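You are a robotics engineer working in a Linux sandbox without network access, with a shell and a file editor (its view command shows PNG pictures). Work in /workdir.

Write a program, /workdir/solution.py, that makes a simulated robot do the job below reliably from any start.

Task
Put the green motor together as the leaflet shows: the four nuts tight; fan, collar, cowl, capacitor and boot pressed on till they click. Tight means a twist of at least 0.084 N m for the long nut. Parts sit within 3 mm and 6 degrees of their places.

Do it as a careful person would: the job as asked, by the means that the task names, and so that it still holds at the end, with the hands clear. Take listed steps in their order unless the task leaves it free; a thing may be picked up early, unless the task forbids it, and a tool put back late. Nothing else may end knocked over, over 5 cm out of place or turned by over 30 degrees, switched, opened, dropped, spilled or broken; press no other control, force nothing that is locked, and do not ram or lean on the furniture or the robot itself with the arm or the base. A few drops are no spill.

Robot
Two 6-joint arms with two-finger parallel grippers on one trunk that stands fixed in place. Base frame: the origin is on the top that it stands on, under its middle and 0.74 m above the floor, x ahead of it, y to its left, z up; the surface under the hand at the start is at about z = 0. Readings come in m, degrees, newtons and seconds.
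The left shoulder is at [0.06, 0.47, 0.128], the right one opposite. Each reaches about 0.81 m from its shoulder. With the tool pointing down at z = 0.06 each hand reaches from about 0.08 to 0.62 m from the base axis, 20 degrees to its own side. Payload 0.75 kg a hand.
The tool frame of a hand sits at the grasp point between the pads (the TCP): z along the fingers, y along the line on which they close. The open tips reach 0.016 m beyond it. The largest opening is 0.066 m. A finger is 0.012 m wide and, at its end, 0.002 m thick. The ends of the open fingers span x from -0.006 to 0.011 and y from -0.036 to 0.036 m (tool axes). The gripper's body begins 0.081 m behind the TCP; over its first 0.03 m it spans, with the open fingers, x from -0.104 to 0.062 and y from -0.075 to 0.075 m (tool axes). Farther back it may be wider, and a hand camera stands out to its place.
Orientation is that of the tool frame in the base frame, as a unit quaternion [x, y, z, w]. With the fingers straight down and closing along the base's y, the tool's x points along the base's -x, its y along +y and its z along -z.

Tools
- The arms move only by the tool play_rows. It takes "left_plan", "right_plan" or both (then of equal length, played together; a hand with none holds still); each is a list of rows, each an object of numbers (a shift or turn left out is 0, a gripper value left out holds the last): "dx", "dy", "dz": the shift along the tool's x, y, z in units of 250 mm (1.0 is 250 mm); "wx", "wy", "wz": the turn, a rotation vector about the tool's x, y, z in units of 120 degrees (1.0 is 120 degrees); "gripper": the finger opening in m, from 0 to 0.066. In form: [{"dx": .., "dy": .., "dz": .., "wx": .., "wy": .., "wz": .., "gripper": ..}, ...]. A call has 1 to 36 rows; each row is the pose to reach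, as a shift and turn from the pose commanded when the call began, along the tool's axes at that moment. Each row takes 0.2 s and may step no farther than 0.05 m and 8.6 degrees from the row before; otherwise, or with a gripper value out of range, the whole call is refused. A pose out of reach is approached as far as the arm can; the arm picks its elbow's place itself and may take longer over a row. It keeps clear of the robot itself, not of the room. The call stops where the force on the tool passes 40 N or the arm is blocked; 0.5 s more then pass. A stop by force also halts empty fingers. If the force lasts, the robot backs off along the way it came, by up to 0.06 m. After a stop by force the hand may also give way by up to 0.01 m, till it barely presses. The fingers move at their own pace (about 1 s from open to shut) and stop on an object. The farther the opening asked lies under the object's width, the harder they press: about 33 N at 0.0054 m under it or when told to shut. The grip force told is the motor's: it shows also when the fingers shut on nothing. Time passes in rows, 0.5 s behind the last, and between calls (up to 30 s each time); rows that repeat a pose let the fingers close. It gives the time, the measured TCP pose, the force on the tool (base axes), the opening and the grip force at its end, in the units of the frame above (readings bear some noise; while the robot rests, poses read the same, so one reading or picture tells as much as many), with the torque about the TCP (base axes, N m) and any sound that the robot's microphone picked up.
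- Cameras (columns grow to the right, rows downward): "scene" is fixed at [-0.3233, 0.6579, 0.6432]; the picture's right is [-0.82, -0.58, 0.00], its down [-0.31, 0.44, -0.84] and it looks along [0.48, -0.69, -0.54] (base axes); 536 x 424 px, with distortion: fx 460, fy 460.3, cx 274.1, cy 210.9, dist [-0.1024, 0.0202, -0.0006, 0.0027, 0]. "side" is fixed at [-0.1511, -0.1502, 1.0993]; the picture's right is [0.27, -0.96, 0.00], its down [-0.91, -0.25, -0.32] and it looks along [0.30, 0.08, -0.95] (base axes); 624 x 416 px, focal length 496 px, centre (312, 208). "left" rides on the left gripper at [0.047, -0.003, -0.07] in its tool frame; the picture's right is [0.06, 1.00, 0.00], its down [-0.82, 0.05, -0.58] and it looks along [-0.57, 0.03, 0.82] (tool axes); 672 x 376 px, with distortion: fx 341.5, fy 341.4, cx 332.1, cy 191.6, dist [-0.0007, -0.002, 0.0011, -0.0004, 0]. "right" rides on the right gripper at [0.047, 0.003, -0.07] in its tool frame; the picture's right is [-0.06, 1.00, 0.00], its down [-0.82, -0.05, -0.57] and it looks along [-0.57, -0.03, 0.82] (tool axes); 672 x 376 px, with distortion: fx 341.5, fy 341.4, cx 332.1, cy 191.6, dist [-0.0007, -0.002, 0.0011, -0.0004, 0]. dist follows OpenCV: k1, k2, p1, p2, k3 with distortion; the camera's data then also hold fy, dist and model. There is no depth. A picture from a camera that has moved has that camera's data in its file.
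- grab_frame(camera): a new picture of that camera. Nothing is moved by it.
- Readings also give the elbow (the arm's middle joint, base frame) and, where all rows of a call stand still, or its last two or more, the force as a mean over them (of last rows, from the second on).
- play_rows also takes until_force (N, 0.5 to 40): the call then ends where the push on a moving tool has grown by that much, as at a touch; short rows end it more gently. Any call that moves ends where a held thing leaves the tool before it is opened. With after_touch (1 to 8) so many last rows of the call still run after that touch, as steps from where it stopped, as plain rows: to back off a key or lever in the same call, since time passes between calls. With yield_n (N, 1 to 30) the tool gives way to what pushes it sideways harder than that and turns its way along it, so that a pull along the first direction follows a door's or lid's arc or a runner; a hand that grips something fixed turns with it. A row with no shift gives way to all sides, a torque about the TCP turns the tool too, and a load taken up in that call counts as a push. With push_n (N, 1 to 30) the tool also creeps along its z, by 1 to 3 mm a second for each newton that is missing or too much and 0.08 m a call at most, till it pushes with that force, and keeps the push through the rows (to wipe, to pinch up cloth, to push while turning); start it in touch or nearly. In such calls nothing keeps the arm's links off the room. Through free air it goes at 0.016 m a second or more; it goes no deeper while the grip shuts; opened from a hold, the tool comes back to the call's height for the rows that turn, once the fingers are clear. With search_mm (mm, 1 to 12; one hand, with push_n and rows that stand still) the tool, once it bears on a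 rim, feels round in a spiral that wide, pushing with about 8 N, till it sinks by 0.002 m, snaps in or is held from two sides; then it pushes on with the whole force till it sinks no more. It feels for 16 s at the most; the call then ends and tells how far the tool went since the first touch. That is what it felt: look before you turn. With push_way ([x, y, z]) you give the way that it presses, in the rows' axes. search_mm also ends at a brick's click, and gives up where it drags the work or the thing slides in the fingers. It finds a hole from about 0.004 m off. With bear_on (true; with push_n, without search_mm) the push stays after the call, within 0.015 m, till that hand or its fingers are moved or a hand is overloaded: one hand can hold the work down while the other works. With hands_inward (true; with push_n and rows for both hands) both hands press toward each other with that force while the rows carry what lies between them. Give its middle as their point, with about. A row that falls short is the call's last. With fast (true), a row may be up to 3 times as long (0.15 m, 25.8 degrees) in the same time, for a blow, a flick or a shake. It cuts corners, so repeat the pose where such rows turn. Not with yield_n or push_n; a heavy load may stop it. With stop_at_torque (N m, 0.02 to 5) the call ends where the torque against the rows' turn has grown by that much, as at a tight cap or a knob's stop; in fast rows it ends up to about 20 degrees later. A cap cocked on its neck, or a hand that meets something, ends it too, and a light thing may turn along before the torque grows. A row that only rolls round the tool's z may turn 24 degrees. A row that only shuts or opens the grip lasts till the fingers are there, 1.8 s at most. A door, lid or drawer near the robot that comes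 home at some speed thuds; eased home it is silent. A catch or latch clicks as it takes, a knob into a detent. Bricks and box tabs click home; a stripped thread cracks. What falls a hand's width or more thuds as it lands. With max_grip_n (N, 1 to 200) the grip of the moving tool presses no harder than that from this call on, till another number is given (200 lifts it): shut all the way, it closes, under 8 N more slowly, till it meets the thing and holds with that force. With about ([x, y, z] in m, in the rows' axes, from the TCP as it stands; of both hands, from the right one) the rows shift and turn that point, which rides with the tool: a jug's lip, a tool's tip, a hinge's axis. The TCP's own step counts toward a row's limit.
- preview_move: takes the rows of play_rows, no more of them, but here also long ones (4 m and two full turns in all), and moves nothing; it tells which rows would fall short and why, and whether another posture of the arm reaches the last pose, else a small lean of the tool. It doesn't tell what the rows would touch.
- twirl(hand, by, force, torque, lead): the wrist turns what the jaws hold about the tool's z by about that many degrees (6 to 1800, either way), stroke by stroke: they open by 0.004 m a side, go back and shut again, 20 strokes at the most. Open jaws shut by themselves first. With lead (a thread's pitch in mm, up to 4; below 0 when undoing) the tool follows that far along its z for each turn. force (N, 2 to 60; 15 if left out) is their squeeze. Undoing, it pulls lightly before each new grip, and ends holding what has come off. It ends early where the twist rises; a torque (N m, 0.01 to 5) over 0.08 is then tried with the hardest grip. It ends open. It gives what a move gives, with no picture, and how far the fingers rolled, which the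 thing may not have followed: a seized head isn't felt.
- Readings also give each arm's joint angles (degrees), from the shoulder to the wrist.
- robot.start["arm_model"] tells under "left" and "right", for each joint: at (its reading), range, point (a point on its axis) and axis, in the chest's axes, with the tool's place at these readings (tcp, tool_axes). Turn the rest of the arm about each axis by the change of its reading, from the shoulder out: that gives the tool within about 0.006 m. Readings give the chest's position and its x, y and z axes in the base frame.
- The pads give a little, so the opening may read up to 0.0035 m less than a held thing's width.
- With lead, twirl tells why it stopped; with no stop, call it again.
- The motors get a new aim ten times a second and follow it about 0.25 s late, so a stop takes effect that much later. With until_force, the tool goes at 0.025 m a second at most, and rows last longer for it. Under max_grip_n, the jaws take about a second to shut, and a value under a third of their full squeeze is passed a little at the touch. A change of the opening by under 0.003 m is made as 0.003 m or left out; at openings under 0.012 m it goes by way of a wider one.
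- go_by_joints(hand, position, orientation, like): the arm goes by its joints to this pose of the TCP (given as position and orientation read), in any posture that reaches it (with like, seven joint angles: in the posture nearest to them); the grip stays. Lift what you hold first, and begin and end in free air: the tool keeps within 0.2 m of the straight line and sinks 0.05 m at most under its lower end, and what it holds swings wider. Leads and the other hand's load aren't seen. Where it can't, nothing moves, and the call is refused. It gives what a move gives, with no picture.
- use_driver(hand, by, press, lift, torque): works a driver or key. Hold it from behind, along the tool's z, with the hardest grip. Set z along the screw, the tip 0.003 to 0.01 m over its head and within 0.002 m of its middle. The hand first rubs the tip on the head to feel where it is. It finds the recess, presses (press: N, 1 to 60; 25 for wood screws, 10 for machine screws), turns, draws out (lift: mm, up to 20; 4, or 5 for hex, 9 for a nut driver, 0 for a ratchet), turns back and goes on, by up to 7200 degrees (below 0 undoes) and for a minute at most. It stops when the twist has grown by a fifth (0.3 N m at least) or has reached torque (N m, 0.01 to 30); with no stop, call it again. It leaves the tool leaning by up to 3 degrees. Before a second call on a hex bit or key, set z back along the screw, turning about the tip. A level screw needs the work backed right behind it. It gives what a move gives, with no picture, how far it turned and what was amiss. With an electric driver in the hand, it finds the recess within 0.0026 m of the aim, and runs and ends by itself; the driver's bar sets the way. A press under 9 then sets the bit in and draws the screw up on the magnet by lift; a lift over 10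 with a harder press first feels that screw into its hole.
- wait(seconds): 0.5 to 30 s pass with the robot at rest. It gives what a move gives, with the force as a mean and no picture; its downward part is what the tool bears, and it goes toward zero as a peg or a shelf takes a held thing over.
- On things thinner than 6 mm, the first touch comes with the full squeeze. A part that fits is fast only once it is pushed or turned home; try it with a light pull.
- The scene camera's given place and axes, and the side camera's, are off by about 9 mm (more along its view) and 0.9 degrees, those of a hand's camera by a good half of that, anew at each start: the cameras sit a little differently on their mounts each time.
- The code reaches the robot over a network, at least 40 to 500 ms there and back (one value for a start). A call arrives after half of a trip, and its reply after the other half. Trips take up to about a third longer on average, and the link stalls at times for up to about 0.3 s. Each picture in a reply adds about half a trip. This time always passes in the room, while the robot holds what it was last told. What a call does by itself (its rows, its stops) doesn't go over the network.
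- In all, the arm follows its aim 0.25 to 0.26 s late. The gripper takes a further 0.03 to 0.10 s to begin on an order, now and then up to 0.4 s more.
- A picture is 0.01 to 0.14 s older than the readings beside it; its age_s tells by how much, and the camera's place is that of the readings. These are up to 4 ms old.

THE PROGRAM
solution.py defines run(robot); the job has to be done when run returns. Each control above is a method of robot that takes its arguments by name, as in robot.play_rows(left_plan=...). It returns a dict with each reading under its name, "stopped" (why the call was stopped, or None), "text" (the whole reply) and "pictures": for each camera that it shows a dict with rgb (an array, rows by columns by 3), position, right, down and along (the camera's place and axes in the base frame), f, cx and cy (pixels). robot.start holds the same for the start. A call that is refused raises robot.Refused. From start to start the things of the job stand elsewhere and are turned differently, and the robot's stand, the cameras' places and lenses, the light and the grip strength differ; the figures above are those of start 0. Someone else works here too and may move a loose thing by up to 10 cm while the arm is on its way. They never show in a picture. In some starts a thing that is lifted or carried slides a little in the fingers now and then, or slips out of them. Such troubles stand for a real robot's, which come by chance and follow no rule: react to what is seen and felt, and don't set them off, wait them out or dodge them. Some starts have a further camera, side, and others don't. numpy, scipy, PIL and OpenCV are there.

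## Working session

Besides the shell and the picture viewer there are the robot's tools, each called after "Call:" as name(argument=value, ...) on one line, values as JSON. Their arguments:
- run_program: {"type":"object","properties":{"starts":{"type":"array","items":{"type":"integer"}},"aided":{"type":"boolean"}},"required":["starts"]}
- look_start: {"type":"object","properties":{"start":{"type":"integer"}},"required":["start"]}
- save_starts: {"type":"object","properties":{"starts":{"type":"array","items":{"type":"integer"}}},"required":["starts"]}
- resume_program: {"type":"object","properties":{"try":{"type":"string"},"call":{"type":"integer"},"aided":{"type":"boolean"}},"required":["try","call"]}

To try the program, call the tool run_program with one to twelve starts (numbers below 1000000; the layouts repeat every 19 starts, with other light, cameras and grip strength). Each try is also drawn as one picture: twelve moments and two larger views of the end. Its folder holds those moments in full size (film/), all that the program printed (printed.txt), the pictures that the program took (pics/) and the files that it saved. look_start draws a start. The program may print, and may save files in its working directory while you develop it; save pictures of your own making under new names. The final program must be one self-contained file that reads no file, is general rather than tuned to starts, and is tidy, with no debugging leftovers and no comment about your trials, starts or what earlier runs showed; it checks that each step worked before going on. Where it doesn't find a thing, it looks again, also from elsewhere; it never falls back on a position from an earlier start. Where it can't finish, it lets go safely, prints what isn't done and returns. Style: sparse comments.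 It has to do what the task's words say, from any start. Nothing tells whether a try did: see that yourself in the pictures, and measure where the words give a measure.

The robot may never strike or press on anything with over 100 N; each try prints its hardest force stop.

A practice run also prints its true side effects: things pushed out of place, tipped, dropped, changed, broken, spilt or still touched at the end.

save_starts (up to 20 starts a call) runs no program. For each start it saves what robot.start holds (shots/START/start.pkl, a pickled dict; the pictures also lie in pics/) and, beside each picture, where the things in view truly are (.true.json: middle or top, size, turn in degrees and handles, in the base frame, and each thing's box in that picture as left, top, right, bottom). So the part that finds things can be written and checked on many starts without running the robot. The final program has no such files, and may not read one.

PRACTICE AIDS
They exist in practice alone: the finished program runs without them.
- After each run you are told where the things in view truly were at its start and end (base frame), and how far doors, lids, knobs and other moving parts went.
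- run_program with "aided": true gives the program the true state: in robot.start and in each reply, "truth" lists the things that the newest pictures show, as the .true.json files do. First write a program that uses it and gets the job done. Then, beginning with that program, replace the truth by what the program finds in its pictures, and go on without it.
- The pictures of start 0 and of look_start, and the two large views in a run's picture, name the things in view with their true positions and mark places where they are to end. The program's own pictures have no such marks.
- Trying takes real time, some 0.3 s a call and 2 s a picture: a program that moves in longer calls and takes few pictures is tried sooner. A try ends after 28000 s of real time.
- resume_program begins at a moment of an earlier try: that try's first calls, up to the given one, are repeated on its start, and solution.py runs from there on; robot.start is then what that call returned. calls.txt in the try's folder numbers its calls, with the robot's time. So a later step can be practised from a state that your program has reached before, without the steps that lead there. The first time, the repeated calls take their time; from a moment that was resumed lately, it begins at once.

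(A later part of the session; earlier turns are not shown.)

```bash
cd /workdir; cat src/h_hand.py
```

```text
# ---------------------------------------------------------------- taking and putting down

TILTS = (0, 10, 20, -10, 30, -20, 40, -28)
HOVER = 45.0
SEAL_HELD = 19.35


def openings(kind):
    """Openings with which to come down on a thing: a roomy one and one for tight corners."""
    return min(kind.width + 16, OPEN), kind.width + 7


def grasp_at(kind, yaw, tilt):
    """The tool's pose in the frame of a thing that it grasps."""
    axes, sine = pointing(yaw, tilt), np.sin(np.radians(tilt))
    flat = kind.height < 20 and not kind.on_side
    tips = rz(yaw) @ ((10 if kind.wall else 4 * flat) * sine, kind.wall, kind.tips + 5.2 * abs(sine) * flat)
    return pose(tips + (kind.hold, 0, 0) - axes @ (kind.pad, 0, TIP), axes)


def righted(kind, grip):
    """The stance that lies a quarter turn nearer to upright, and a held part's pose as such."""
    grip = grip @ pose(axes=rz(180 * (kind.period == 180 and grip[2, 0] > 0))) @ kind.turned
    if kind.on_side:
        return kind.base, grip
    return kind.base.lying, grip @ pose(axes=rz(heading(grip[2]))) @ inverse(kind.base.lying.turned)


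def effort(arm, tools):
    """How awkward it is to pass through these poses; infinite if it cannot be done."""
    joints = []
    for tool in tools:
        joints.append(arm.reach(tool))
        if joints[-1] is None or abs(joints[-1][5] - joints[0][5]) > 180:
            return np.inf
    failed = sum(norm(tools[0] - other) < 25 and norm(step_between(tools[0], other)) < 25 for other in arm.failures)
    strain = lambda q: max(0, 50 - q[2], q[2] - 140) / 12 + max(0, 20 - q[4], q[4] - 110) / 5
    return 4 * failed + max(abs(q[5]) / 110 + abs(q[3]) / 40 + strain(q) for q in joints)


def easiest(arm, options, room, width, bound=np.inf, extra=lambda key: 0):
    """The effort and the key of the best among runs of poses, allowing for the room round them."""
    queue = sorted((effort(arm, tools) + extra(key), 0, key) for key, tools in options.items())
    while queue and queue[0][0] < bound:
        cost, checks, key = heapq.heappop(queue)
        if checks == 2:
            return cost, key
        gap = min(arm.leeway(options[key][0], width), 14.0) if checks else 14.0
        for tool in () if checks else options[key]:
            gap = room.clearance(tool, width, most=gap) if gap > 2 else gap
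        if gap > 2:
            heapq.heappush(queue, (cost + (14 - gap) / 3, checks + 1, key))
    return np.inf, None


class Hands(Bench):
    """Picks parts up and sets them down."""

    def grasp(self, arm, kind, place, tilt, room, bound=np.inf, yaws=None):
        """The effort and the tool's pose of the best grasp with this tilt."""
        skew = lambda yaw: abs(wrap(yaw - 30, 60)) / 7 * (kind is NUT)
        yaws = yaws or range(0, 360, 180 if kind.on_side else 10)
        tools = {yaw: place @ grasp_at(kind, yaw, tilt) for yaw in yaws if skew(yaw) < 3}
        options = {yaw: (tool, backed(tool, HOVER), shifted(tool, 35 * UP)) for yaw, tool in tools.items()}
        for extra, width in zip((0, 4), openings(kind)):
            cost, yaw = easiest(arm, options, room, width, bound - extra, skew)
            if yaw is not None:
                break
        return cost + extra, tools.get(yaw)

    def upending(self, kind, place, room, bound=np.inf):
        """The effort, arm and grasp that best take a fallen thing with the hand tilted far, a lying one from its top end."""
        best = (bound, None, None)
        for arm, tilt in itertools.product(self.arms, (44, 38, -35, -29) if kind.on_side else (44, -35)):
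            extra = (44 - abs(tilt)) / 6
            yaws = kind.on_side and range(180 * (tilt > 0), 180 * (tilt > 0) + 360, kind.period)
            cost, tool = self.grasp(arm, kind, place, tilt, room, best[0] - extra, yaws)
            if tool is not None:
                best = cost + extra, arm, tool
        return best

    def delivery(self, arm, kind, grip, stations, room, bound=np.inf, keyed=True):
        """The effort and the part's turn with which it best passes through these poses."""
        yaws = range(0, 360, kind.period if keyed and (kind is SHIELD or kind.on_side) else 10)
        options = {yaw: [place @ pose(axes=rz(yaw)) @ inverse(grip) for place in stations] for yaw in yaws}
        return easiest(arm, options, room, kind.width + 9, bound)

    def choose(self, thing, stations, tilts):
        """The effort, arm and grasp that best take a thing to its stations."""
        room, best = Room(self.world, [thing]), (np.inf, None, None)
        for tilt, arm in itertools.product(tilts, self.arms):
            cost = abs(tilt - 5) / 12
            taking, tool = self.grasp(arm, thing.kind, thing.pose, tilt, room, best[0] - cost)
            if tool is not None:
                cost += taking
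                cost += self.delivery(arm, thing.kind, inverse(tool) @ thing.pose, stations, room, best[0] - cost)[0]
                if cost < best[0]:
                    best = cost, arm, tool
        return best

    def free_spots(self, thing):
        """Upright poses on the bench with room round them, the roomiest first."""
        points = Room(self.world, [thing]).points[:, :2]
        spots = np.mgrid[-15:331:15.0, -360:361:15.0].reshape(2, -1).T
        gaps = np.minimum(cKDTree(points).query(spots)[0] - thing.kind.radius, 60)
        return [(gap, pose((*spot, 0))) for gap, spot in sorted(zip(gaps, spots.tolist()), reverse=True) if gap > 18]

    def approach(self, arm, thing, tool, width):
        """Takes the hand down to a pose at a thing, correcting by sight; gives that pose as it now stands."""
        kind, planned = thing.kind, thing.pose

        def goal():
            keyed, moved = kind is NUT or kind.on_side, step_between(planned, thing.pose)
            if thing.kind is not kind or norm(moved[:3]) > 12 or keyed and abs(moved[5]) > 35:
                raise Trouble("the %s is not as it had been" % kind.name)
            if keyed:
                return upright(thing.pose, thing.pose[2, 3]) @ inverse(planned) @ tool
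            return shifted(tool, (thing.pose - planned)[:3, 3])

        arm.failures.append(tool)
        self.travel(arm, backed(tool, HOVER), width and max(width, min(kind.width + 16, OPEN) * (thing.state == "loose")))
        for gap in (14 + kind.height - kind.tips if kind.height < 30 else 20, 0):
            view = self.look(arm)
            if thing not in view.fits and thing.state != "placed" and (gap or width):
                self.world.miss(thing)
                raise Trouble("the %s was not where it had been" % kind.name)
            if Room(self.world, [thing]).clearance(goal(), width) < 0:
                raise Trouble("something is in the way of the %s" % kind.name)
            if not gap and arm.width > width + 3:
                arm.open_to(width)
                arm.glide(backed(goal(), 4 + kind.height - kind.tips if kind.height < 30 else 12), 5.0)
                arm.settle(backed(goal(), norm((goal() - arm.tool)[:3, 3])), (PAD, 0, TIP), (0.8, 1.5, 1.5, 3))
            arm.glide(backed(goal(), gap), 5.0)
        return goal

    def clasp(self, arm, thing, tool):
        """Closes the fingers on a thing with the grasp that was planned for it."""
        kind, (wide, narrow) = thing.kind, openings(thing.kind)
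        width = wide if min(Room(self.world, [thing]).clearance(tool, wide), arm.leeway(tool, wide)) > 2 else narrow
        goal = self.approach(arm, thing, tool, width)
        within = (1.0 if kind.base is NUT else 1.4, 0.9 if kind.height < 20 else 2.0, 1.5, 3.0)
        arm.settle(goal(), (PAD, 0, TIP), within)
        self.look(arm, discover=False)
        arm.settle(goal(), (PAD, 0, TIP), 1.2 * np.array(within))
        grip = inverse(arm.tool) @ thing.pose
        if kind.base is SEAL:
            arm.pinch(SEAL_HELD)
            grip = inverse(arm.tool) @ thing.pose
        else:
            arm.open_to(0, kind.squeeze)
        note("closed", kind.name, arm.width, arm.reply[arm.side + "_finger_force"], grip[:3, 3])  # dev
        if not min(kind.width, kind.base.width) - 4.5 < arm.width < kind.width + 2.5 + 3 * bool(kind.wall):
            arm.open_to(width)
            if thing.state != "placed":
                self.world.miss(thing)
            raise Trouble("the fingers missed the %s" % kind.name)
        grip[1, 3] -= carry(grip, (kind.hold, 0, kind.tips))[1] + kind.wall
        if kind.base is NUT and arm.width < NUT.width + 0.3:
            grip = grip @ kind.turned
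            grip = grip @ pose(axes=rz(wrap(heading(grip[1]), 60))) @ inverse(kind.turned)
        arm.held, arm.seen, arm.gauge, arm.slipped, thing.state = thing, inverse(arm.mount) @ grip, kind.width, False, "held"

    def take(self, arm, thing, tool, lift=35 * UP):
        self.clasp(arm, thing, tool)
        arm.load = thing.kind.mass
        arm.glide(shifted(arm.tool, lift), 6.0, free=False)
        self.inspect(arm)
        arm.failures.pop()

    def stand_up(self, thing):
        """Turns a fallen part a quarter toward upright, after moving it to where there is room for that if need be.

        The rotor is lifted by its shaft till it hangs, and stays in the hand.
        """
        kind, onward = thing.kind, lambda spot, room, bound: self.upending(thing.kind, spot, room, bound)[0]
        _, arm, tool = self.upending(kind, thing.pose, Room(self.world, [thing]))
        if arm is None:
            if not self.relay(thing, onward) and not self.drag(thing):
                raise Trouble("the %s cannot be stood up" % kind.name)
            return
        note("stand up", kind.name, type(kind).__name__, arm.side, _, 180 - lean_of(tool), arm.chain.joints(tool))  # dev
        self.take(arm, thing, tool, thing.pose[:3, :3] @ (-60, 0, 160) if kind.base is ROTOR else 35 * UP)
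        thing.kind, grip = righted(kind, arm.grip)
        arm.seen = inverse(arm.mount) @ grip
        if kind.base is not ROTOR:
            self.set_down(arm, self.landing(thing, [(0, arm, grip)], onward)[1] if thing.kind.on_side else None)

    def inspect(self, arm):
        if not self.look(arm).gripped:
            arm.open_to(0, arm.held.kind.squeeze)
            raise Trouble("the %s is not in the fingers as it should be" % arm.held.kind.name)

    def let_go(self, arm):
        """Opens the fingers and books the part as standing on the bench under them."""
        thing, arm.held, arm.load = arm.held, None, 0.0
        place = upright(arm.tool @ arm.grip, ROTOR_IN_BLOCK * (thing.kind is ROTOR))
        self.world.put(thing, thing.kind, place, variances(2, 2, 0.1, 0.1, 0.1, 8))
        thing.missed, thing.fallen = arm.slipped, thing.fallen or arm.slipped
        arm.open_to(arm.gauge + 10)

    def rise(self, arm):
        """Takes a hand straight up out of wherever it has got to, or else back along its fingers."""
        room, tool = Room(self.world), arm.tool
        height = next((h for h in range(25, 150, 10) if room.clearance(shifted(tool, h * UP), arm.width, arm.burden) > 5), 35)
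        for goal in (shifted(tool, height * UP), backed(tool, HOVER + 20)):
            with suppress(Trouble):
                arm.glide(goal, 5.0, free=False)
                return arm.sync()

    def set_down(self, arm, given=None):
        """Stands the held part on a spot that is given or near, as level as the hand allows; the rotor in its block."""
        thing, room = arm.held, Room(self.world)
        merit = lambda option: option[0] - norm((option[1] - arm.tool)[:2, 3]) / 8
        spots = [given] * (given is not None) + [s for _, s in sorted(self.free_spots(thing), key=merit, reverse=True)[:120:4]]
        if thing.kind is ROTOR:
            spots = [shifted(self.world.of(BLOCK)[0].pose, ROTOR_IN_BLOCK * UP)]

        def grip():
            axis = np.cross(arm.grip[:3, 2], -UP)
            return pose(arm.grip[:3, 3], turn(unit(axis) * min(lean, 180 - lean_of(arm.grip))) @ arm.grip[:3, :3])

        def tool(height):
            place = spot @ pose(axes=rz(yaw)) @ inverse(grip())
            return shifted(place, (spot[2, 3] + height - carry(place @ arm.grip, thing.kind.cloud)[:, 2].min()) * UP)

        for lean, spot in itertools.product((0, 6, 12, 18, 25, 35, 90), spots):
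            yaw = self.delivery(arm, thing.kind, grip(), [shifted(spot, h * UP) for h in (0, 30)], room, keyed=spot is given)[1]
            if yaw is not None and room.route(arm, tool(30), arm.width):
                break
        else:
            raise Trouble("the %s cannot be set down" % thing.kind.name)
        note("set down", lean, spot[:2, 3], 180 - lean_of(tool(0)), arm.chain.joints(tool(0)))  # dev
        self.travel(arm, tool(30))
        self.look(arm)
        if thing.kind is ROTOR:
            arm.settle(tool(26), arm.grip[:3, 3], (0.7, 2, 1.5, 8))
        arm.glide(tool(4), 6.0)
        arm.glide(tool(-1), 2.0, free=False)
        self.let_go(arm)
        arm.glide(shifted(backed(arm.tool, 25), 15 * UP))
        self.look(arm)

    def landing(self, thing, ways, onward):
        """Picks one of these ways (effort, arm, grip) and the free spot from which a thing then goes on most easily."""
        kind, room, best = thing.kind, Room(self.world, [thing]), (np.inf, None, None)
        spots = [spot for spot in self.free_spots(thing) if abs(spot[1][1, 3]) < 200 and ways]
        for (gap, spot), yaw in itertools.product(spots[:40:3] + spots[40::7], range(0, kind.period, 60) if kind.on_side else [0]):
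            spot = spot @ pose(axes=rz(yaw))
            bound = best[0] - ways[0][0] - (60 - gap) / 20
            further = onward(spot, room, bound)
            for way in ways * bool(further < bound):
                cost, arm, grip = way
                cost += further + (60 - gap) / 20
                cost += self.delivery(arm, kind, grip, [spot, shifted(spot, 30 * UP)], room, best[0] - cost)[0]
                if cost < best[0]:
                    best = cost, way, spot
        return best[1:]

    def relay(self, thing, onward):
        """Moves a thing to a spot from which it can go on; tells whether there was a way."""
        room = Room(self.world, [thing])
        grasps = [(*self.grasp(arm, thing.kind, thing.pose, tilt, room), arm) for arm in self.arms for tilt in TILTS]
        ways = [(cost, arm, inverse(tool) @ thing.pose) for cost, tool, arm in grasps if tool is not None]
        way, spot = self.landing(thing, sorted(ways, key=lambda way: way[0])[:3], onward)
        if way:
            _, arm, grip = way
            note("relay", _, arm.side, 180 - lean_of(grip), spot[:2, 3])  # dev
            self.take(arm, thing, thing.pose @ inverse(grip))
            self.set_down(arm, spot)
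        return bool(way)

    def drag(self, thing, bound=np.inf):
        """Draws a flat thing out of a corner with the shut fingers on top of it; tells whether there was a way."""
        kind, room, best = thing.kind, Room(self.world, [thing]), (bound,)
        heights = room.points[:, 2] - thing.pose[2, 3]
        low, high = (cKDTree(room.points[(heights > 0.8) & (heights < level), :2]) for level in (kind.height + 3, 200))
        moves = []
        for way, length in itertools.product(range(0, 360, 15), (25, 40, 55)):
            track = thing.pose[:2, 3] + around(np.linspace(0, length, 8), [way] * 8)[:, :2]
            gaps = low.query(track)[0] - kind.radius
            if gaps.min() > min(gaps[0], 3) - 0.7 and gaps[-1] > 6:
                moves.append((high.query(track[-1])[0] - length / 10, way, length))
        for _, way, length in sorted(moves, reverse=True)[:8]:
            move = around(length, way)
            onward = min(self.grasp(arm, kind, shifted(thing.pose, move), tilt, room, 9)[0] for arm in self.arms for tilt in TILTS)
            tools = {}
            for yaw, tilt in itertools.product(range(0, 360, 10), (20, -20, 30, -28, 40)):
                axes = pointing(yaw, tilt)
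                corner = axes @ (PAD + 4 * np.sign(tilt), 0, TIP)
                tools[yaw, tilt] = pose(thing.pose[:3, 3] + (kind.height + 3) * UP - corner, axes)
            options = {key: (tool, backed(tool, HOVER), shifted(tool, move - 6 * UP)) for key, tool in tools.items()}
            for arm in self.arms:
                cost, key = easiest(arm, options, room, 0)
                if cost + min(onward, 20) < best[0]:
                    best = cost + min(onward, 20), arm, tools[key], move
        if best[0] == bound or kind.height > 25:
            return False
        cost, arm, tool, move = best
        note("drag", cost, arm.side, 180 - lean_of(tool), move)  # dev
        tool = self.approach(arm, thing, tool, 0)()
        arm.settle(tool, (PAD, 0, TIP), (1.5, 1.5, 3, 5))
        arm.plunge((PAD, 0, TIP), 8)
        arm.glide(shifted(tool, move - 8 * UP), 3.0, start=shifted(tool, -8 * UP), free=False)
        place = shifted(thing.pose, move)
        self.world.put(thing, kind, upright(place, self.world.ground(place[:3, 3])))
        self.rise(arm)
        arm.open_to(OPEN / 2)
        self.look(arm)
        return True
```

```bash
cd /workdir; cat src/i_job.py
```

```text
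# ---------------------------------------------------------------- the job

STROKE = 119.0
ATTEMPTS = 10


class Step:
    """One part's way in, by the heights of its foot.

    At each gate it has to pass a rim; a part that clicks comes to rest lead above its home till it is pressed.
    """

    def __init__(self, kind, guide, home, gates, lead=0.0, covers=(), angle=0):
        self.kind, self.guide, self.home, self.gates = kind, guide, home, gates
        self.rest, self.covers, self.angle = home + lead, covers, angle
        self.thing, self.tight, self.done = None, False, False


def steps():
    return [Step(ROTOR, "housing", ROTOR_HOME, (66.0,)),
            Step(SLINGER, "shaft", 105.5, (SHAFT_TOP,)),
            Step(BEARING, "shaft", 113.5, (SHAFT_TOP,)),
            Step(SHIELD, "shaft", RIM_TOP, (SHAFT_TOP - 18.2, STUD_TOP), covers=(SLINGER, BEARING)),
            *(Step(NUT, "stud", 114.8, (STUD_TOP,), angle=angle) for angle in (45, 225, 135, 315)),
            Step(SEAL, "shaft", 129.5, (SHAFT_TOP,)),
            Step(SPACER, "shaft", 137.5, (SHAFT_TOP,)),
            Step(FAN, "shaft", 146.6, (SHAFT_TOP,), 1.5),
            Step(COLLAR, "shaft", 168.5, (SHAFT_TOP,), 1.5),
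            Step(COWL, "housing", 114.6, (152.0, 119.3), 2.2, covers=(ROTOR, SEAL, SPACER, FAN, COLLAR)),
            Step(CAPACITOR, "cup", CUP_FLOOR, (CUP_TOP,), 5.5),
            Step(BOOT, "capacitor", CUP_FLOOR + 44.8, (CUP_FLOOR + 56,), 1.5)]


class Job(Hands):
    def __init__(self, robot):
        super().__init__(robot)
        self.steps = steps()
        self.troubles = (Trouble, robot.Refused, ValueError)

    def base(self, step):
        """The thing that guides a step's part."""
        guides = {"shaft": self.world.of(ROTOR), "cup": [self.cup], "capacitor": self.world.of(CAPACITOR)}
        return guides.get(step.guide, [self.housing])[0]

    def station_of(self, step, level):
        """The part's pose when its foot is at this level on its way in."""
        base = self.housing if step.kind is SHIELD and level < STUD_TOP + 10 else self.base(step)
        foot = {ROTOR: ROTOR_HOME, CAPACITOR: CUP_FLOOR}.get(base.kind, 0.0)
        offset = around(STUD_RADIUS if step.guide == "stud" else 0, step.angle, level - foot)
        return pose(carry(base.pose, offset), self.housing.pose[:3, :3])

    def above(self, step):
        return {ROTOR: STUD_TOP + 10, SHIELD: SHAFT_TOP + 10, COWL: SHAFT_TOP + 10}.get(step.kind, step.gates[0] + 16)

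    def stations(self, step):
        stations = [self.station_of(step, level) for level in (step.home + 4, step.gates[0], self.above(step))]
        return stations + [stations[0] @ pose(axes=rz(-STROKE * k / 4)) for k in range(1, 5) if step.kind is NUT]

    def fetch(self, step):
        """Gets the step's part into a hand that can put it in."""
        kind, tilts = step.kind, (0,) if step.kind is NUT else TILTS

        def onward(spot, room, bound):
            return min((cost + self.grasp(arm, kind, spot, tilt, room, bound - cost)[0] for cost, tilt, arm in ways), default=np.inf)

        for _ in range(10):
            for arm in self.arms:
                if arm.held:
                    return arm
            if all(t.missed for t in self.world.of(kind, "loose")):
                self.seek([kind])
            things = sorted((t for t in self.world.of(kind, "loose") if not t.missed), key=lambda t: abs(t.pose[1, 3]))
            if not things:
                raise Trouble("the %s was not found" % kind.name)
            things = [t for t in things if t.glimpse is None] or things
            if things[0].glimpse is not None:
                self.confirm(things[0])
                continue
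            if things[0].kind is not kind:
                self.stand_up(things[0])
                continue
            things = [t for t in things if t.kind is kind]
            cost, arm, tool, thing = min(((*self.choose(t, self.stations(step), tilts), t) for t in things), key=lambda plan: plan[0])
            if cost < np.inf:
                if cost > 14 and self.drag(thing, cost):
                    continue
                note("plan", kind.name, arm.side, cost, thing.pose[:3, 3], "tilt", 180 - lean_of(tool), arm.chain.joints(tool))  # dev
                self.take(arm, thing, tool)
                return arm
            room = Room(self.world)
            ways = sorted(((self.delivery(arm, kind, inverse(grasp_at(kind, 30, tilt)), self.stations(step), room)[0], tilt, arm)
                           for arm in self.arms for tilt in tilts[:3]), key=lambda way: way[0])[:3]
            ways = [way for way in ways if way[0] < np.inf]
            if not any(self.relay(thing, onward) for thing in things) and not self.drag(things[0]):
                break
        raise Trouble("the %s is out of reach" % kind.name)

    def vantage(self, arm, step, tool):
        """A pose with a free straight way to this one, from which the held part does not hide where it is to go."""
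        room, level = Room(self.world), min(step.gates[0] + 30 * (step.kind is ROTOR), SHAFT_TOP)
        level = SHAFT_TOP if step.kind in (SHIELD, COWL) else level
        mouth = carry(self.station_of(step, level), around({"stud": 3, "cup": 17, "capacitor": 15}.get(step.guide, 5), range(0, 360, 30)))
        ahead, best = unit(-tool[:3, 0] * [1, 1, 0]), (-1, tool)
        for offsets in (range(0, 22, 7), range(-10, -81, -10)):
            for by in offsets:
                moved = shifted(tool, by * ahead)
                if arm.reach(moved) is None or room.clearance(moved, arm.width, arm.burden) < 5:
                    break
                seen = carry(inverse(moved @ arm.mount), mouth)
                shown = (~screened([(fingers(round(arm.width)), inverse(arm.mount)), (arm.held.kind.solids, arm.seen)], seen)
                         & (np.abs(seen[:, 1] / seen[:, 2]) < 0.5)).mean() - abs(by) / 250
                if shown > best[0]:
                    best = shown, moved
        return best[1]

    def line_up(self, arm, step):
        """Brings the held part over its place; gives the turn with which it is to go in."""
        kind = step.kind
        for _ in range(3):
            grip = arm.grip
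            cost, yaw = self.delivery(arm, kind, grip, self.stations(step), Room(self.world))
            if yaw is None:
                raise Trouble("the %s cannot be brought to its place" % kind.name)
            tool = self.station_of(step, self.above(step)) @ pose(axes=rz(yaw)) @ inverse(grip)
            note("deliver", cost, yaw, arm.chain.joints(tool))  # dev
            self.travel(arm, self.vantage(arm, step, tool))
            self.inspect(arm)
            if norm(step_between(grip, arm.grip)) < 5:
                break
        return yaw

    def insert(self, arm, step):
        """Threads the held part on and takes it down to where it rests.

        The soft seal would be stripped out of the fingers, so it is let go once it is on the shaft.
        """
        kind, yaw = step.kind, self.line_up(arm, step)
        tool = lambda level: self.station_of(step, level) @ pose(axes=rz(yaw)) @ inverse(arm.grip)
        foot = lambda: self.level(arm.tool @ arm.grip)
        arm.glide(tool(self.above(step)))
        self.left.clicks = self.right.clicks = 0
        for gate in step.gates:
            first, through = gate == step.gates[0], max(gate - 2.4, step.rest + 0.8)
            within = (0.5 if first and kind is not ROTOR else 0.9, 1.6, 1.2, 0.4 if kind is SHIELD else 5.0)
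            for _ in range(4):
                arm.glide(tool(gate + 9), 6.0, free=first)
                self.look(arm, discover=False)
                arm.glide(tool(gate + 4.5), 2.5, free=first)
                contact = carry(arm.grip, {ROTOR: 33, SHIELD: 18.2 * first}.get(kind, 0) * UP)
                arm.settle(tool(gate - 2), contact, within, 6.0)
                self.look(arm, discover=False)
                arm.settle(tool(gate - 2), contact, 1.1 * np.array(within), 6.0)
                note_truth(kind)  # dev
                checkpoint(self, "gate " + kind.name)  # dev
                arm.plunge(contact, foot() - gate + 6)
                note("gate", gate, "foot", foot(), "off", carry(arm.tool, contact) - carry(tool(foot()), contact), arm.force)  # dev
                arm.wiggle(lambda: foot() > through)
                self.look(arm, discover=False)
                note_truth(kind)  # dev
                if foot() < through + 0.3:
                    break
            else:
                raise Trouble("the %s does not go in" % kind.name)
        step.thing = arm.held
        if kind is NUT:
            self.screw(arm, step)
        elif kind is not SEAL:
            if foot() > step.rest + 8:
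                arm.glide(tool(step.rest + 5), 5.0, free=False)
                note("near", foot(), arm.force)  # dev
            arm.plunge(arm.grip[:3, 3], foot() - step.rest + 3.5)
            note("seat", foot(), arm.force)  # dev
        self.release(arm, step)
        self.rise(arm)

    def level(self, place):
        return carry(inverse(self.housing.pose), place[:3, 3])[2]

    def fast(self, step):
        """Whether a part has been drawn tight or has clicked, if it is one that has to."""
        return step.tight if step.kind is NUT else step.rest == step.home or self.left.clicks + self.right.clicks > 0

    def book(self, step, level, yaw):
        """Notes that the step's part sits on its guide."""
        thing, place = step.thing, self.station_of(step, level)
        thing.pose, thing.state, thing.missed = place @ pose(axes=rz(yaw - heading(place[:, 0]))), "placed", False
        self.world.filter.reset(thing, variances(0.4, 0.4, 1.0, 0.5, 0.5, 2.0), self.base(step))

    def release(self, arm, step):
        place = arm.tool @ arm.grip
        self.let_go(arm)
        level = step.home if self.fast(step) else self.level(place) if step.kind is NUT else step.rest
        self.book(step, level, heading(place[:, 0]))

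    def check(self, step):
        """Looks for the part along its way in; gives the height of its foot."""
        thing, kind, world = step.thing, step.kind, self.world
        arm = min(self.arms, key=lambda arm: norm(arm.tool[:3, 3] - thing.middle))
        here = [self.look(arm)] if norm(arm.tool[:3, 3] - thing.middle) < 110 + kind.height else []
        for view in itertools.chain(here, self.watch(carry(thing.pose, min(kind.height, 90) * UP))):
            fit, booked = view.fits.get(thing), (self.level(thing.pose), heading(thing.pose[:, 0]))
            if not (fit and fit.score > 0.7 and fit.paint > 0.4):
                trials = []
                for level, yaw in itertools.product(np.arange(step.home, step.gates[0] + 3, 4), range(0, 1 + 45 * (kind is NUT), 15)):
                    self.book(step, level, booked[1] + yaw)
                    cocked = level > step.gates[0] - 8
                    trial = world.match(view, thing, variances(cocked, cocked, 2, [1 + 10 * cocked] * 2, 5))
                    trials.append((trial.score * (trial.paint > 0.4) * (trial.count > 20), view.camera @ trial.place))
                score, place = max(trials, key=lambda trial: trial[0])
                note("along", kind.name, score, self.level(place), fit and fit.score, booked[0])  # dev
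                better = score > (fit.score + 0.08 if fit and fit.paint > 0.4 else 0.6)
                self.book(step, *((self.level(place) + lean_of(place) // 6, heading(place[:, 0])) if better else booked))
                if not (better or fit and fit.paint > 0.4):
                    continue
            note("checked", kind.name, fit and fit.score, fit and fit.paint, step_between(self.station_of(step, step.home), thing.pose))  # dev
            note_truth(kind)  # dev
            return self.level(thing.pose)
        thing.last, thing.state, thing.missed, step.thing = thing.middle, "lost", True, None
        raise Trouble("the %s is not on its place" % kind.name)

    def press(self, step):
        """Presses a part home with the fingertips, which straddle the shaft."""
        checkpoint(self, "press " + step.kind.name)  # dev
        thing, kind, tip = step.thing, step.kind, np.array([PAD, 0, TIP])
        fork, top = max(kind.width / 2 + 3.5, 12.2), carry(thing.pose, (kind.height + 5) * UP)
        tools = {yaw: pose(top - pointing(yaw, 0) @ tip, pointing(yaw, 0)) for yaw in range(0, 360, 10)}
        options, room = {yaw: (tool, backed(tool, HOVER)) for yaw, tool in tools.items()}, Room(self.world, [thing])
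        _, yaw, arm = min(((*easiest(arm, options, room, fork + 10), arm) for arm in self.arms),
                          key=lambda way: way[0] + norm(way[2].tool[:3, 3] - top) / 100)
        if yaw is None:
            raise Trouble("the %s cannot be pressed" % kind.name)
        goal = self.approach(arm, thing, tools[yaw], fork + 10)
        for slack in (1.0, 1.1):
            arm.settle(shifted(goal(), -5 * UP), tip, slack * np.array((0.5 + (kind.width > 25), 1.8, 1.5, 8)), 4.5)
            if slack == 1:
                self.look(arm, discover=False)
        arm.open_to(fork)
        arm.failures.pop()
        foot, seen = lambda: self.level(arm.tool) - TIP - kind.height, self.level(thing.pose)
        if seen > step.rest + 4:
            tool, first = lambda level: shifted(goal(), (level - seen - 5) * UP), max(seen - 11, step.rest)
            arm.glide(tool(first), 2.5, start=goal(), free=False)
            note("fork", first, foot(), arm.force)  # dev
            arm.wiggle(lambda: foot() > first + 4)
            if first > step.rest + 5:
                arm.glide(tool(step.rest + 5), 2.5, start=tool(first), free=False)
        arm.plunge(tip, foot() - step.rest + 3)
        note("touch", foot(), arm.width, carry(arm.tool, tip) - carry(goal(), tip), arm.force)  # dev
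        for force in (14, 20, 25, 29, 33, 36, 39, 46):
            clicked = self.fast(step)
            done = arm.push(tip, force)
            note("push", force, self.level(arm.tool) - TIP - kind.height, carry(arm.tool, tip) - carry(goal(), tip), arm.force)  # dev
            if clicked or self.fast(step) and force > 30 or not done:
                break
        if done:
            arm.push(tip, 0)
        arm.glide(shifted(arm.tool, 6 * UP), 2.0, free=False)
        arm.open_to(fork + 20)
        self.book(step, step.home if self.fast(step) else step.rest, heading(thing.pose[:, 0]))
        self.rise(arm)

    def rescrew(self, step):
        """Takes a nut that is on its stud anew and screws it on."""
        thing, room = step.thing, Room(self.world, [step.thing])
        tools = {yaw: thing.pose @ grasp_at(NUT, yaw, 0) for yaw in range(30, 390, 60)}
        options = {yaw: [backed(tool, HOVER)] + [thing.pose @ pose(axes=rz(-STROKE * k / 4)) @ grasp_at(NUT, yaw, 0) for k in range(5)]
                   for yaw, tool in tools.items()}
        _, yaw, arm = min(((*easiest(arm, options, room, NUT.width + 9), arm) for arm in self.arms), key=lambda way: way[0])
        if yaw is None:
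            raise Trouble("the nut cannot be taken on its stud")
        self.clasp(arm, thing, tools[yaw])
        arm.failures.pop()
        self.screw(arm, step)
        self.release(arm, step)
        self.rise(arm)

    def screw(self, arm, step):
        """Runs a nut down its stud stroke by stroke and draws it tight."""
        checkpoint(self, "screw")  # dev
        foot = lambda: self.level(arm.tool @ arm.grip)
        start, level = arm.command[5], foot()
        for stroke in range(26):
            free = arm.send(arm.rolls(STROKE), stop_at_torque=0.06)
            note("stroke", stroke, free, foot(), arm.width, arm.reply[arm.side + "_torque"][2], arm.force)  # dev
            if not free and self.tighten(arm):
                step.tight = True
                return
            level = max(level - STROKE / 360, step.home)
            back = [arm.command] + arm.rolls((start - arm.command[5]) * arm.chain.sign)
            rest = back[-1].copy()
            if stroke == 0 or not free:
                rest[:5] = (arm.q - arm.lag(arm.q, 0.5 * np.eye(6)[1]))[:5]
            rest[1] += 0.1 * np.clip(foot() - level, 0, 2)
            arm.send(back + [rest] * 2, [NUT.width + 7] * (len(back) + 1) + [NUT.width - 4])
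            if arm.width < NUT.width - 3:
                raise Trouble("the nut has left the fingers")
        raise Trouble("the nut does not get tight")

    def tighten(self, arm):
        """Turns on slowly; tells whether the nut has stood up to a firm twist."""
        arm.open_to(0)
        twists = [0.0]
        for _ in range(12):
            arm.send(arm.rolls(1.5 if twists[-1] > 0.12 else 4))
            twists.append(arm.reply[arm.side + "_torque"][2])
            note("tighten", twists[-1], arm.q[5], arm.width)  # dev
            if min(twists[-2:]) > 0.17:
                arm.send(arm.rolls(-1))
                return True
        return False

    def recover(self, step):
        """Gets the hands empty and clear after a trouble."""
        for arm in self.arms:
            thing = arm.held
            if thing and arm.slipped and norm((arm.tool @ arm.grip - self.station_of(step, step.home))[:2, 3]) < 12:
                step.thing = thing
            if thing and thing is step.thing:
                self.release(arm, step)
            elif thing and arm.slipped:
                self.let_go(arm)
            if thing or Room(self.world).clearance(arm.tool, arm.width) < 12 or arm.tool[2, 3] < 50:
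                self.rise(arm)
                self.look(arm)
            if arm.held:
                self.set_down(arm)
            with suppress(Trouble):
                self.park(arm)

    def advance(self, step):
        """Takes a step on from wherever it stands, till it is seen to be done."""
        if not step.thing:
            self.insert(self.fetch(step), step)
        for tried in range(4):
            high = self.check(step) - step.home > (3.0 if tried or step.rest > step.home else 2.0)
            if self.fast(step) and not high:
                for kind in step.covers:
                    self.world.of(kind)[0].state = "covered"
                step.done = True
                return
            if step.kind is NUT:
                step.tight = False
                self.rescrew(step)
            else:
                self.press(step)
        raise Trouble("the %s does not go home" % step.kind.name)

    def work(self):
        if not self.cup:
            self.survey()
            note_world(self)  # dev
        for step in self.steps:
            step.done |= step.kind.name in OPTS.get("skip", "")  # dev
            for attempt in itertools.count(1):
                try:
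                    if attempt > 1:
                        self.recover(step)
                    if not step.done:
                        checkpoint(self, step.kind.name)  # dev
                        self.advance(step)
                    break
                except self.troubles as trouble:
                    note("TROUBLE", trouble, "" if isinstance(trouble, Trouble) else traceback.format_exc())  # dev
                    if "not found" in str(trouble) and DEV.get("lost") is step: raise  # dev
                    if "not found" in str(trouble): DEV["lost"] = step  # dev
                    if attempt == ATTEMPTS:
                        raise

    def finish(self):
        """Lets go of everything, takes the hands away and tells what is left."""
        left = [step for step in self.steps if not step.done]
        if left and self.cup:
            with suppress(*self.troubles):
                self.recover(left[0])
        for arm in self.arms:
            with suppress(*self.troubles):
                self.park(arm)
        print("Not done: " + ", ".join(step.kind.name for step in left) if left else "The motor is put together.")


def run(robot):
    job = Job(robot)
    try:
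        job.work()
    except job.troubles as trouble:
        print("Stopped:", trouble)
    job.finish()
```

```bash
cd /workdir; cat src/f_arm.py
```

```text
# ---------------------------------------------------------------- moving

PLAY = np.array([0.29, 0.18, 0.5, 0.2, 0.22, 0.27])
PLAY_UNDER_LOAD = np.array([0, 0.06, 0, 0, 0, 0])
SAG = np.array([0, 0.12, 0.12, 0.4, 0.4, 0])
GIVE = np.array([0.2, 0.2, 0.2, 0.4, 0.4, 0])
SCATTER = 0.1
OPEN = 66.0
LEAST_ELBOW = 27.0


def pointing(yaw, tilt):
    """Tool axes with the camera's view along yaw and the fingers tilted that way."""
    return rz(yaw) @ ry(-tilt) @ DOWN


def backed(tool, by):
    return shifted(tool, -by * tool[:3, 2])


class Arm(Linkage):
    """Drives an arm to true poses, allowing for the sag and the friction of its joints."""

    def __init__(self, robot, side, estimate):
        super().__init__(side, robot.start, estimate)
        self.robot = robot
        self.command = None
        self.way = np.ones(6)
        self.bias = {-1: np.zeros(6), 1: np.zeros(6)}
        self.held = self.seen = self.gauge = None
        self.reply, self.clicks, self.slipped, self.failures = robot.start, 0, False, []

    @property
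    def grip(self):
        """The pose of the held part in the tool's frame."""
        return self.mount @ self.seen

    @property
    def burden(self):
        return self.held and (self.held.kind, self.grip)

    @property
    def home(self):
        return self.chain.joints(self.station(35, 230, 280))

    def station(self, bearing, radius, level, tilt=0.0, roll=0.0):
        """A pose by its bearing from the shoulder, counted from straight ahead toward the other arm."""
        yaw = bearing * self.chain.sign
        return pose(self.chain.shoulder * [1, 1, 0] + around(radius, yaw, level), pointing(yaw + roll, tilt))

    def take(self, reply):
        self.reply = self.listen(reply)
        self.read(reply)
        return reply

    def listen(self, reply):
        sounds = str(reply.get("heard"))
        self.clicks += sounds.count("snap") + sounds.count("click") - sounds.count("pop")
        return reply

    def lag(self, q, way):
        moments = self.chain.moments(q, self.load)
        return (SAG * moments - way * (PLAY + PLAY_UNDER_LOAD * np.abs(moments))
                + (1 + way) / 2 * self.bias[1] + (1 - way) / 2 * self.bias[-1])

    def reach(self, tool):
        """The joints for a pose, or None if they would be out of range."""
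        q = self.chain.joints(tool)
        return q if (np.abs(q - LIMITS.mean(1)) < np.ptp(LIMITS, axis=1) / 2 - 6).all() and q[2] > LEAST_ELBOW else None

    def sync(self):
        """Gives the arm a known command near where it stands."""
        q = self.q - self.lag(self.q, np.zeros(6))
        q[2] = max(q[2], 16)
        tool = self.nominal.tool(q)
        try:
            self.take(self.robot.go_by_joints(hand=self.side, position=(tool[:3, 3] / 1000).tolist(),
                                              orientation=Rotation.from_matrix(tool[:3, :3]).as_quat().tolist()))
            self.command = q
        except self.robot.Refused:
            self.command = self.q - self.lag(self.q, np.zeros(6))

    def rows(self, commands, grip=None):
        start, rows = self.nominal.tool(self.command), []
        for q, width in zip(commands, np.broadcast_to(np.array(grip, object), len(commands))):
            step = step_between(start, self.nominal.tool(q)) / np.repeat([250, 120], 3)
            rows.append(dict(zip(("dx", "dy", "dz", "wx", "wy", "wz"), map(float, step))))
            if width is not None:
                rows[-1]["gripper"] = float(np.clip(width, 0, OPEN)) / 1000
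        return rows

    def send(self, commands, grip=None, **options):
        """Plays joint commands; tells whether the arm went through all of them."""
        for first in range(0, len(commands), 36):
            batch = commands[first:first + 36]
            reply = self.take(self.robot.play_rows(**{self.side + "_plan": self.rows(batch, grip)}, **options))
            self.command = batch[-1].copy()
            stopped = reply["stopped"] or any("out of reach" in key for key in reply)
            if stopped:
                note("stopped", self.side, reply["stopped"], [reply[k] for k in reply if "out of reach" in k])  # dev
                self.command = self.q.copy()
            barely = self.held and (self.held.kind.base is SEAL or self.gauge < 6)
            if self.held and self.width < self.gauge - 5 or barely and "left the tool" in str(stopped):
                self.slipped = True
                raise Trouble("the %s has slipped out of the fingers" % self.held.kind.name)
            if stopped:
                return False
        return True

    def follow(self, path, grip=None, free=True, relax=False):
        """Goes through true joint angles. In free air it relaxes idle joints and learns how far the others trail."""
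        here, commands, moved = self.q.copy(), [], np.zeros(6, bool)
        command = here - self.lag(here, np.zeros(6)) if free or relax else self.command
        for joints in path:
            goal = joints - self.deviation(joints - self.errors[:6])
            going = np.abs(goal - here) > 0.04
            self.way = np.where(going, np.sign(goal - here), self.way)
            command = np.where(going, goal - self.lag(goal, self.way), command)
            command[2] = max(command[2], 14)
            here, moved = np.where(going, goal, here), moved | going
            commands.append(command)
        if not self.send(commands, grip):
            self.sync()
            raise Trouble("the %s hand was stopped on its way" % self.side)
        if free:
            error = np.clip(self.q - here, -0.6, 0.6) * moved
            for way in (-1, 1):
                self.bias[way] += error * np.where(self.way == way, 0.35, 0.1)

    def line(self, goal, step=8.0, start=None):
        """Joints along a straight line to a pose."""
        start = self.tool if start is None else start
        move = step_between(start, goal)
        count = int(max(norm(move[:3]) / step, norm(move[3:]) / 5)) + 1
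        return [self.chain.joints(nudged(start, move * k / count)) for k in range(1, count + 1)]

    def glide(self, goal, step=8.0, start=None, free=True):
        self.follow(self.line(goal, step, start), free=free)

    def point_slopes(self, point):
        """Shift of a point that rides with the tool, and the tool's turn, for one degree of each joint."""
        slopes = self.chain.jacobian(self.joints)
        slopes[:3] += np.radians(np.cross(slopes[3:].T, self.tool[:3, :3] @ point)).T
        return slopes

    def settle(self, goal, point, within, gap=0.0, tries=8):
        """Corrects till a point that rides with the tool lies at its goal, or where a plunge of gap leads there.

        Each joint that moves stops a little at random, so as few are used as will do.
        within holds the tolerances across, upward, in lean and in turn.
        """
        for attempt in range(tries + 1):
            slopes, tool = self.point_slopes(point), self.tool
            miss = np.r_[carry(goal, point) - carry(tool, point), turn_of(goal[:3, :3] @ tool[:3, :3].T)]
            weigh = np.eye(6)
            if gap:
                weigh[[0, 1, 3, 4], 2] = -slopes[[0, 1, 3, 4], 1] / slopes[2, 1]
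                miss += gap * slopes[:, 1] / slopes[2, 1]
            note("settle", attempt, weigh @ miss)  # dev
            weigh /= np.repeat(within, (2, 1, 2, 1))[:, None]
            slopes, miss = weigh @ slopes, weigh @ miss
            if attempt == tries or max(norm(miss[:2]), abs(miss[2]), norm(miss[3:5]), abs(miss[5])) < 1:
                return
            options = []
            for use in map(np.array, list(itertools.product((0, 1), repeat=6))[1:]):
                change = np.linalg.solve((slopes * use).T @ (slopes * use) + 0.05 * np.eye(6), use * (slopes.T @ miss))
                options.append((((SCATTER * slopes * use) ** 2).sum() + ((slopes @ change - miss) ** 2).sum(), tuple(change)))
            self.follow([self.joints + min(options)[1]])

    def plunge(self, point, depth):
        """Lowers a point by the shoulder alone, which keeps its aim."""
        change = np.eye(6)[1] * depth / -self.point_slopes(point)[2, 1]
        shares = np.linspace(0, 1, int(abs(depth) / 2) + 2)
        self.follow([self.joints + change * share for share in shares], free=False, relax=True)

    def wiggle(self, stuck):
        """Circles the hand by its wrist, ever wider while it is stuck; the rest of the arm keeps pressing."""
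        middle = self.command.copy()
        for radius in (0.5, 0.75, 1.0):
            if stuck():
                self.send([middle + np.r_[0, 0, 0, around(radius, angle)[:2], 0] for angle in range(0, 420, 30)] + [middle])
                note("wiggled", radius, self.tool[:3, 3], self.force)  # dev

    def push(self, point, force):
        """Presses straight down at a point, each joint wound up by its share of the force."""
        twists = -force * np.degrees(self.point_slopes(point)[2]) / 1000
        command = self.q - self.lag(self.q, np.clip(twists, -1, 1)) + GIVE * twists
        return self.send(list(np.linspace(self.command, command, 5)[1:]) + [command] * 2)

    def rolls(self, angle, pace=23.9):
        """Commands that turn the hand clockwise by that angle."""
        goal = self.command + np.eye(6)[5] * self.chain.sign * angle
        return list(np.linspace(self.command, goal, int(abs(angle) / pace) + 2)[1:])

    def leeway(self, tool, width):
        """Asks the robot how much nearer to the mast or the arm's own base a low pose might be."""
        place, shoulder, most = tool[:3, 3] * [1, 1, 0], self.chain.shoulder * [1, 1, 0], 15.0
        by_mast = norm(place) < 170 or place[0] < 40 and place[1] * shoulder[1] < 0
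        if tool[2, 3] > 120 or not by_mast and norm(place - shoulder) > 280:
            return most
        inward = unit(-place if by_mast else shoulder - place)
        over = self.chain.joints(shifted(backed(tool, 80), 80 * UP))
        path = [*np.linspace(self.joints, self.home, 4)[1:], *np.linspace(self.home, over, 6)[1:],
                *(self.chain.joints(shifted(tool, by * inward)) for by in (-most, most))]
        rows = self.rows([q - self.deviation(q) - self.lag(q, np.zeros(6)) for q in path])
        text = self.robot.preview_move(**{self.side + "_plan": rows})["text"]
        note("leeway", self.side, tool[:3, 3], 180 - lean_of(tool), text[:130])  # dev
        short = re.search(r"row %d:.*?short by ([\d.]+) m" % len(rows), text)
        if not short and "%d (row" % len(rows) in text and "other arm" not in text:
            return -most
        wider = (min(width, 45) - min(self.width, 45)) / 4 * by_mast
        return most - 1000 * float(short[1] if short and "other arm" not in text else 0) - wider

    def open_to(self, width, squeeze=200):
        self.send([self.command], grip=width, max_grip_n=squeeze)

    def pinch(self, width):
        """Feels for a soft thing, then closes just so far that it is this wide, with the fingertips free of the bench."""
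        force = lambda: self.reply[self.side + "_finger_force"]
        for _ in range(3):
            self.open_to(width - 2)
            felt = force() > 2.1
            note("probe", self.width, force())  # dev
            self.open_to(width + 5)
            if felt:
                break
            self.plunge((PAD, 0, TIP), 1.2)
        aim = width - 0.2
        for left in range(7, -1, -1):
            self.open_to(aim)
            note("pinch", aim, self.width, force())  # dev
            rubs = self.width > width - 0.25 and force() > 2.1
            if abs(self.width - width) < 0.25 and not rubs or not left:
                break
            aim += 0.7 * (width - self.width) * (not rubs)
            self.open_to(width + 5)
            if rubs:
                self.plunge((PAD, 0, TIP), -1.0)

    def picture(self):
        view = View(self.listen(self.robot.grab_frame(camera=self.side))["pictures"][self.side])
        view.arm, view.q = self, self.q
        self.aim(view)
        return view

    def aim(self, view):
        view.camera = self.camera
        view.screens = [(fingers(round(self.width)), inverse(self.mount))]
        if self.held:
            view.screens.append((self.held.kind.solids, self.seen))

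    def paced(self, path, speed=28.0):
        """Picks rows along a fine path so that the arm starts and stops gently."""
        tools = [self.chain.tool(q) for q in path]
        steps = [step_between(a, b) for a, b in zip(tools, tools[1:])]
        gone = np.r_[0, np.cumsum([max(norm(s[:3]) / speed, norm(s[3:]) / 6.5, 1e-6) for s in steps])]
        count = int(gone[-1]) + 3
        rate = np.minimum(np.minimum(np.arange(1, count + 1), np.arange(count, 0, -1)) / 3, 1)
        marks = np.cumsum(rate) / rate.sum() * gone[-1]
        return list(np.array([np.interp(marks, gone, column) for column in np.array(path).T]).T)


class Room:
    """What the hands must keep clear of, as points with a margin each."""
    FIXED = np.vstack([cloud(MAST, 10), cloud(PEDESTALS, 14)])

    def __init__(self, world, skip=()):
        things = [t for t in world.present() if t not in skip]
        groups = [(self.FIXED, 4.0)] + [(carry(t.pose, t.kind.cloud), 15.0 if t.kind is LEAFLET else 0.0) for t in things]
        self.points = np.vstack([points for points, _ in groups]).astype(np.float32)
        self.margins = np.concatenate([np.full(len(points), margin) for points, margin in groups])

    def clearance(self, tool, width, load=None, most=30.0):
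        """The least gap round the hand; load is the kind and the in-hand pose of what it carries."""
        local = (self.points - np.float32(tool[:3, 3])) @ np.float32(tool[:3, :3])
        x, y, z = local.T
        near = (np.abs(x + 20) < 135) & (np.abs(y) < 125) & (np.abs(z + 50) < 220)
        local, margins, gap = local[near], self.margins[near], most
        x, y, z = local.T
        for block in fingers(round(width)) + BODY:
            low, high = block.corners.min(0) - gap - 15, block.corners.max(0) + gap + 15
            close = (x > low[0]) & (x < high[0]) & (y > low[1]) & (y < high[1]) & (z > low[2]) & (z < high[2])
            if close.any():
                gap = min(gap, (block.distance(local[close]) - margins[close]).min())
        gap = min(gap, 3 * carry(tool, np.vstack([block.corners for block in BODY]))[:, 2].min())
        if load and len(local):
            kind, grip = load
            own = carry(inverse(grip), local)
            outside = np.maximum(norm(own[:, :2], axis=1) - kind.radius, np.abs(own[:, 2] - kind.height / 2) - kind.height / 2)
            gap = min(gap, (outside - margins).min())
        return gap

    def route(self, arm, goal, width):
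        """Stretches of joint angles that lead to a pose without touching anything, or None."""
        load, ends = arm.burden, [arm.tool, goal]
        slack = [self.clearance(tool, width, load) for tool in ends]

        def bottom(tool):
            return carry(tool, carry(arm.grip, arm.held.kind.cloud) if load else [(0, 0, TIP)])[:, 2].min()

        floor = min(20.0, *(bottom(end) - 4 for end in ends))
        bend = max(LIMITS[4, 1] - 4, arm.joints[4] + 1)

        def safe(path, margin):
            if np.abs(np.diff(path, axis=0)).max(initial=0) > 45:
                return False
            for i in np.argsort(np.arange(len(path)) * 0.618 % 1):
                tool = arm.chain.tool(path[i])
                need = min(margin, *(gap - 1.5 + margin / 120 * norm((tool - end)[:3, 3]) for gap, end in zip(slack, ends)))
                if path[i][2] < 13 or path[i][4] > bend:
                    return False
                if bottom(tool) < floor or self.clearance(tool, width, load, margin + 1) < need:
                    return False
            return True

        def through(*tools):
            return [arm.chain.joints(tools[0])] + [q for a, b in zip(tools, tools[1:]) for q in arm.line(b, 10, a)]

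        @lru_cache(None)
        def leg(end, level, aside, margin):
            """The way between an end and a raised pose, nearer to the shoulder or farther ahead, if it is free."""
            start, (inward, ahead) = ends[end], aside
            home, rise = (arm.chain.shoulder - start[:3, 3]) * [1, 1, 0], max(level - start[2, 3], 0)
            if norm(home) - inward < 120 * bool(inward):
                return None
            top = shifted(start, inward * unit(home) + (ahead, 0, rise))
            while arm.chain.joints(top)[2] < LEAST_ELBOW - 2:
                top = shifted(top, 5 * unit(home))
            top = arm.chain.tool(np.minimum(arm.chain.joints(top), (180, 180, 180, 180, LIMITS[4, 1] - 8, 180)))
            paths = (through(start, shifted(start, first * UP), top) for first in (0, 20, 35, 55) if first <= rise)
            return next((path for path in paths if safe(path, margin)), None)

        def lowered(across):
            """The way out and across for a load, which is raised no sooner than it has to be."""
            tools = [arm.chain.tool(q) for q in across]
            drops = [tools[0][2, 3] - ends[0][2, 3]]
            for tool in tools:
                tries = np.arange(drops[-1], 0, -10)
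                drops.append(next((by for by in tries if safe([arm.chain.joints(shifted(tool, -by * UP))], 22)), 0))
            low, by = [tools[-1]], 0
            for tool, most in zip(tools[-2::-1], drops[-2::-1]):
                by = min(most, by + 2 * norm((tool - low[0])[:2, 3]))
                low.insert(0, shifted(tool, -by * UP))
            return through(ends[0], low[0]), through(*low)

        levels = min(end[2, 3] for end in ends) + np.array([0, 30, 60, 90, 120, 150, 190, 230, 270])
        asides = ((0, 0), (70, 0), (140, 0), (210, 0), (0, 100))
        options = itertools.product(levels[levels < 380], asides, asides, (18, 10, 5))
        for level, a, b, margin in sorted(options, key=lambda o: o[0] + 0.6 * sum(o[1] + o[2]) - 40 * o[3]):
            out, back = leg(0, level, a, margin), leg(1, level, b, margin)
            if out and back:
                across = list(np.linspace(out[-1], back[-1], int(np.abs(back[-1] - out[-1]).max() / 1.5) + 2))
                if safe(across, margin):
                    note("route", level, a, b, margin, slack)  # dev
                    if load and safe(sum(low := lowered(across), []), margin):
                        out, across = low
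                    return [path for path in (out, across, back[::-1]) if np.abs(path[-1] - path[0]).max() > 0.3]
        return None
```

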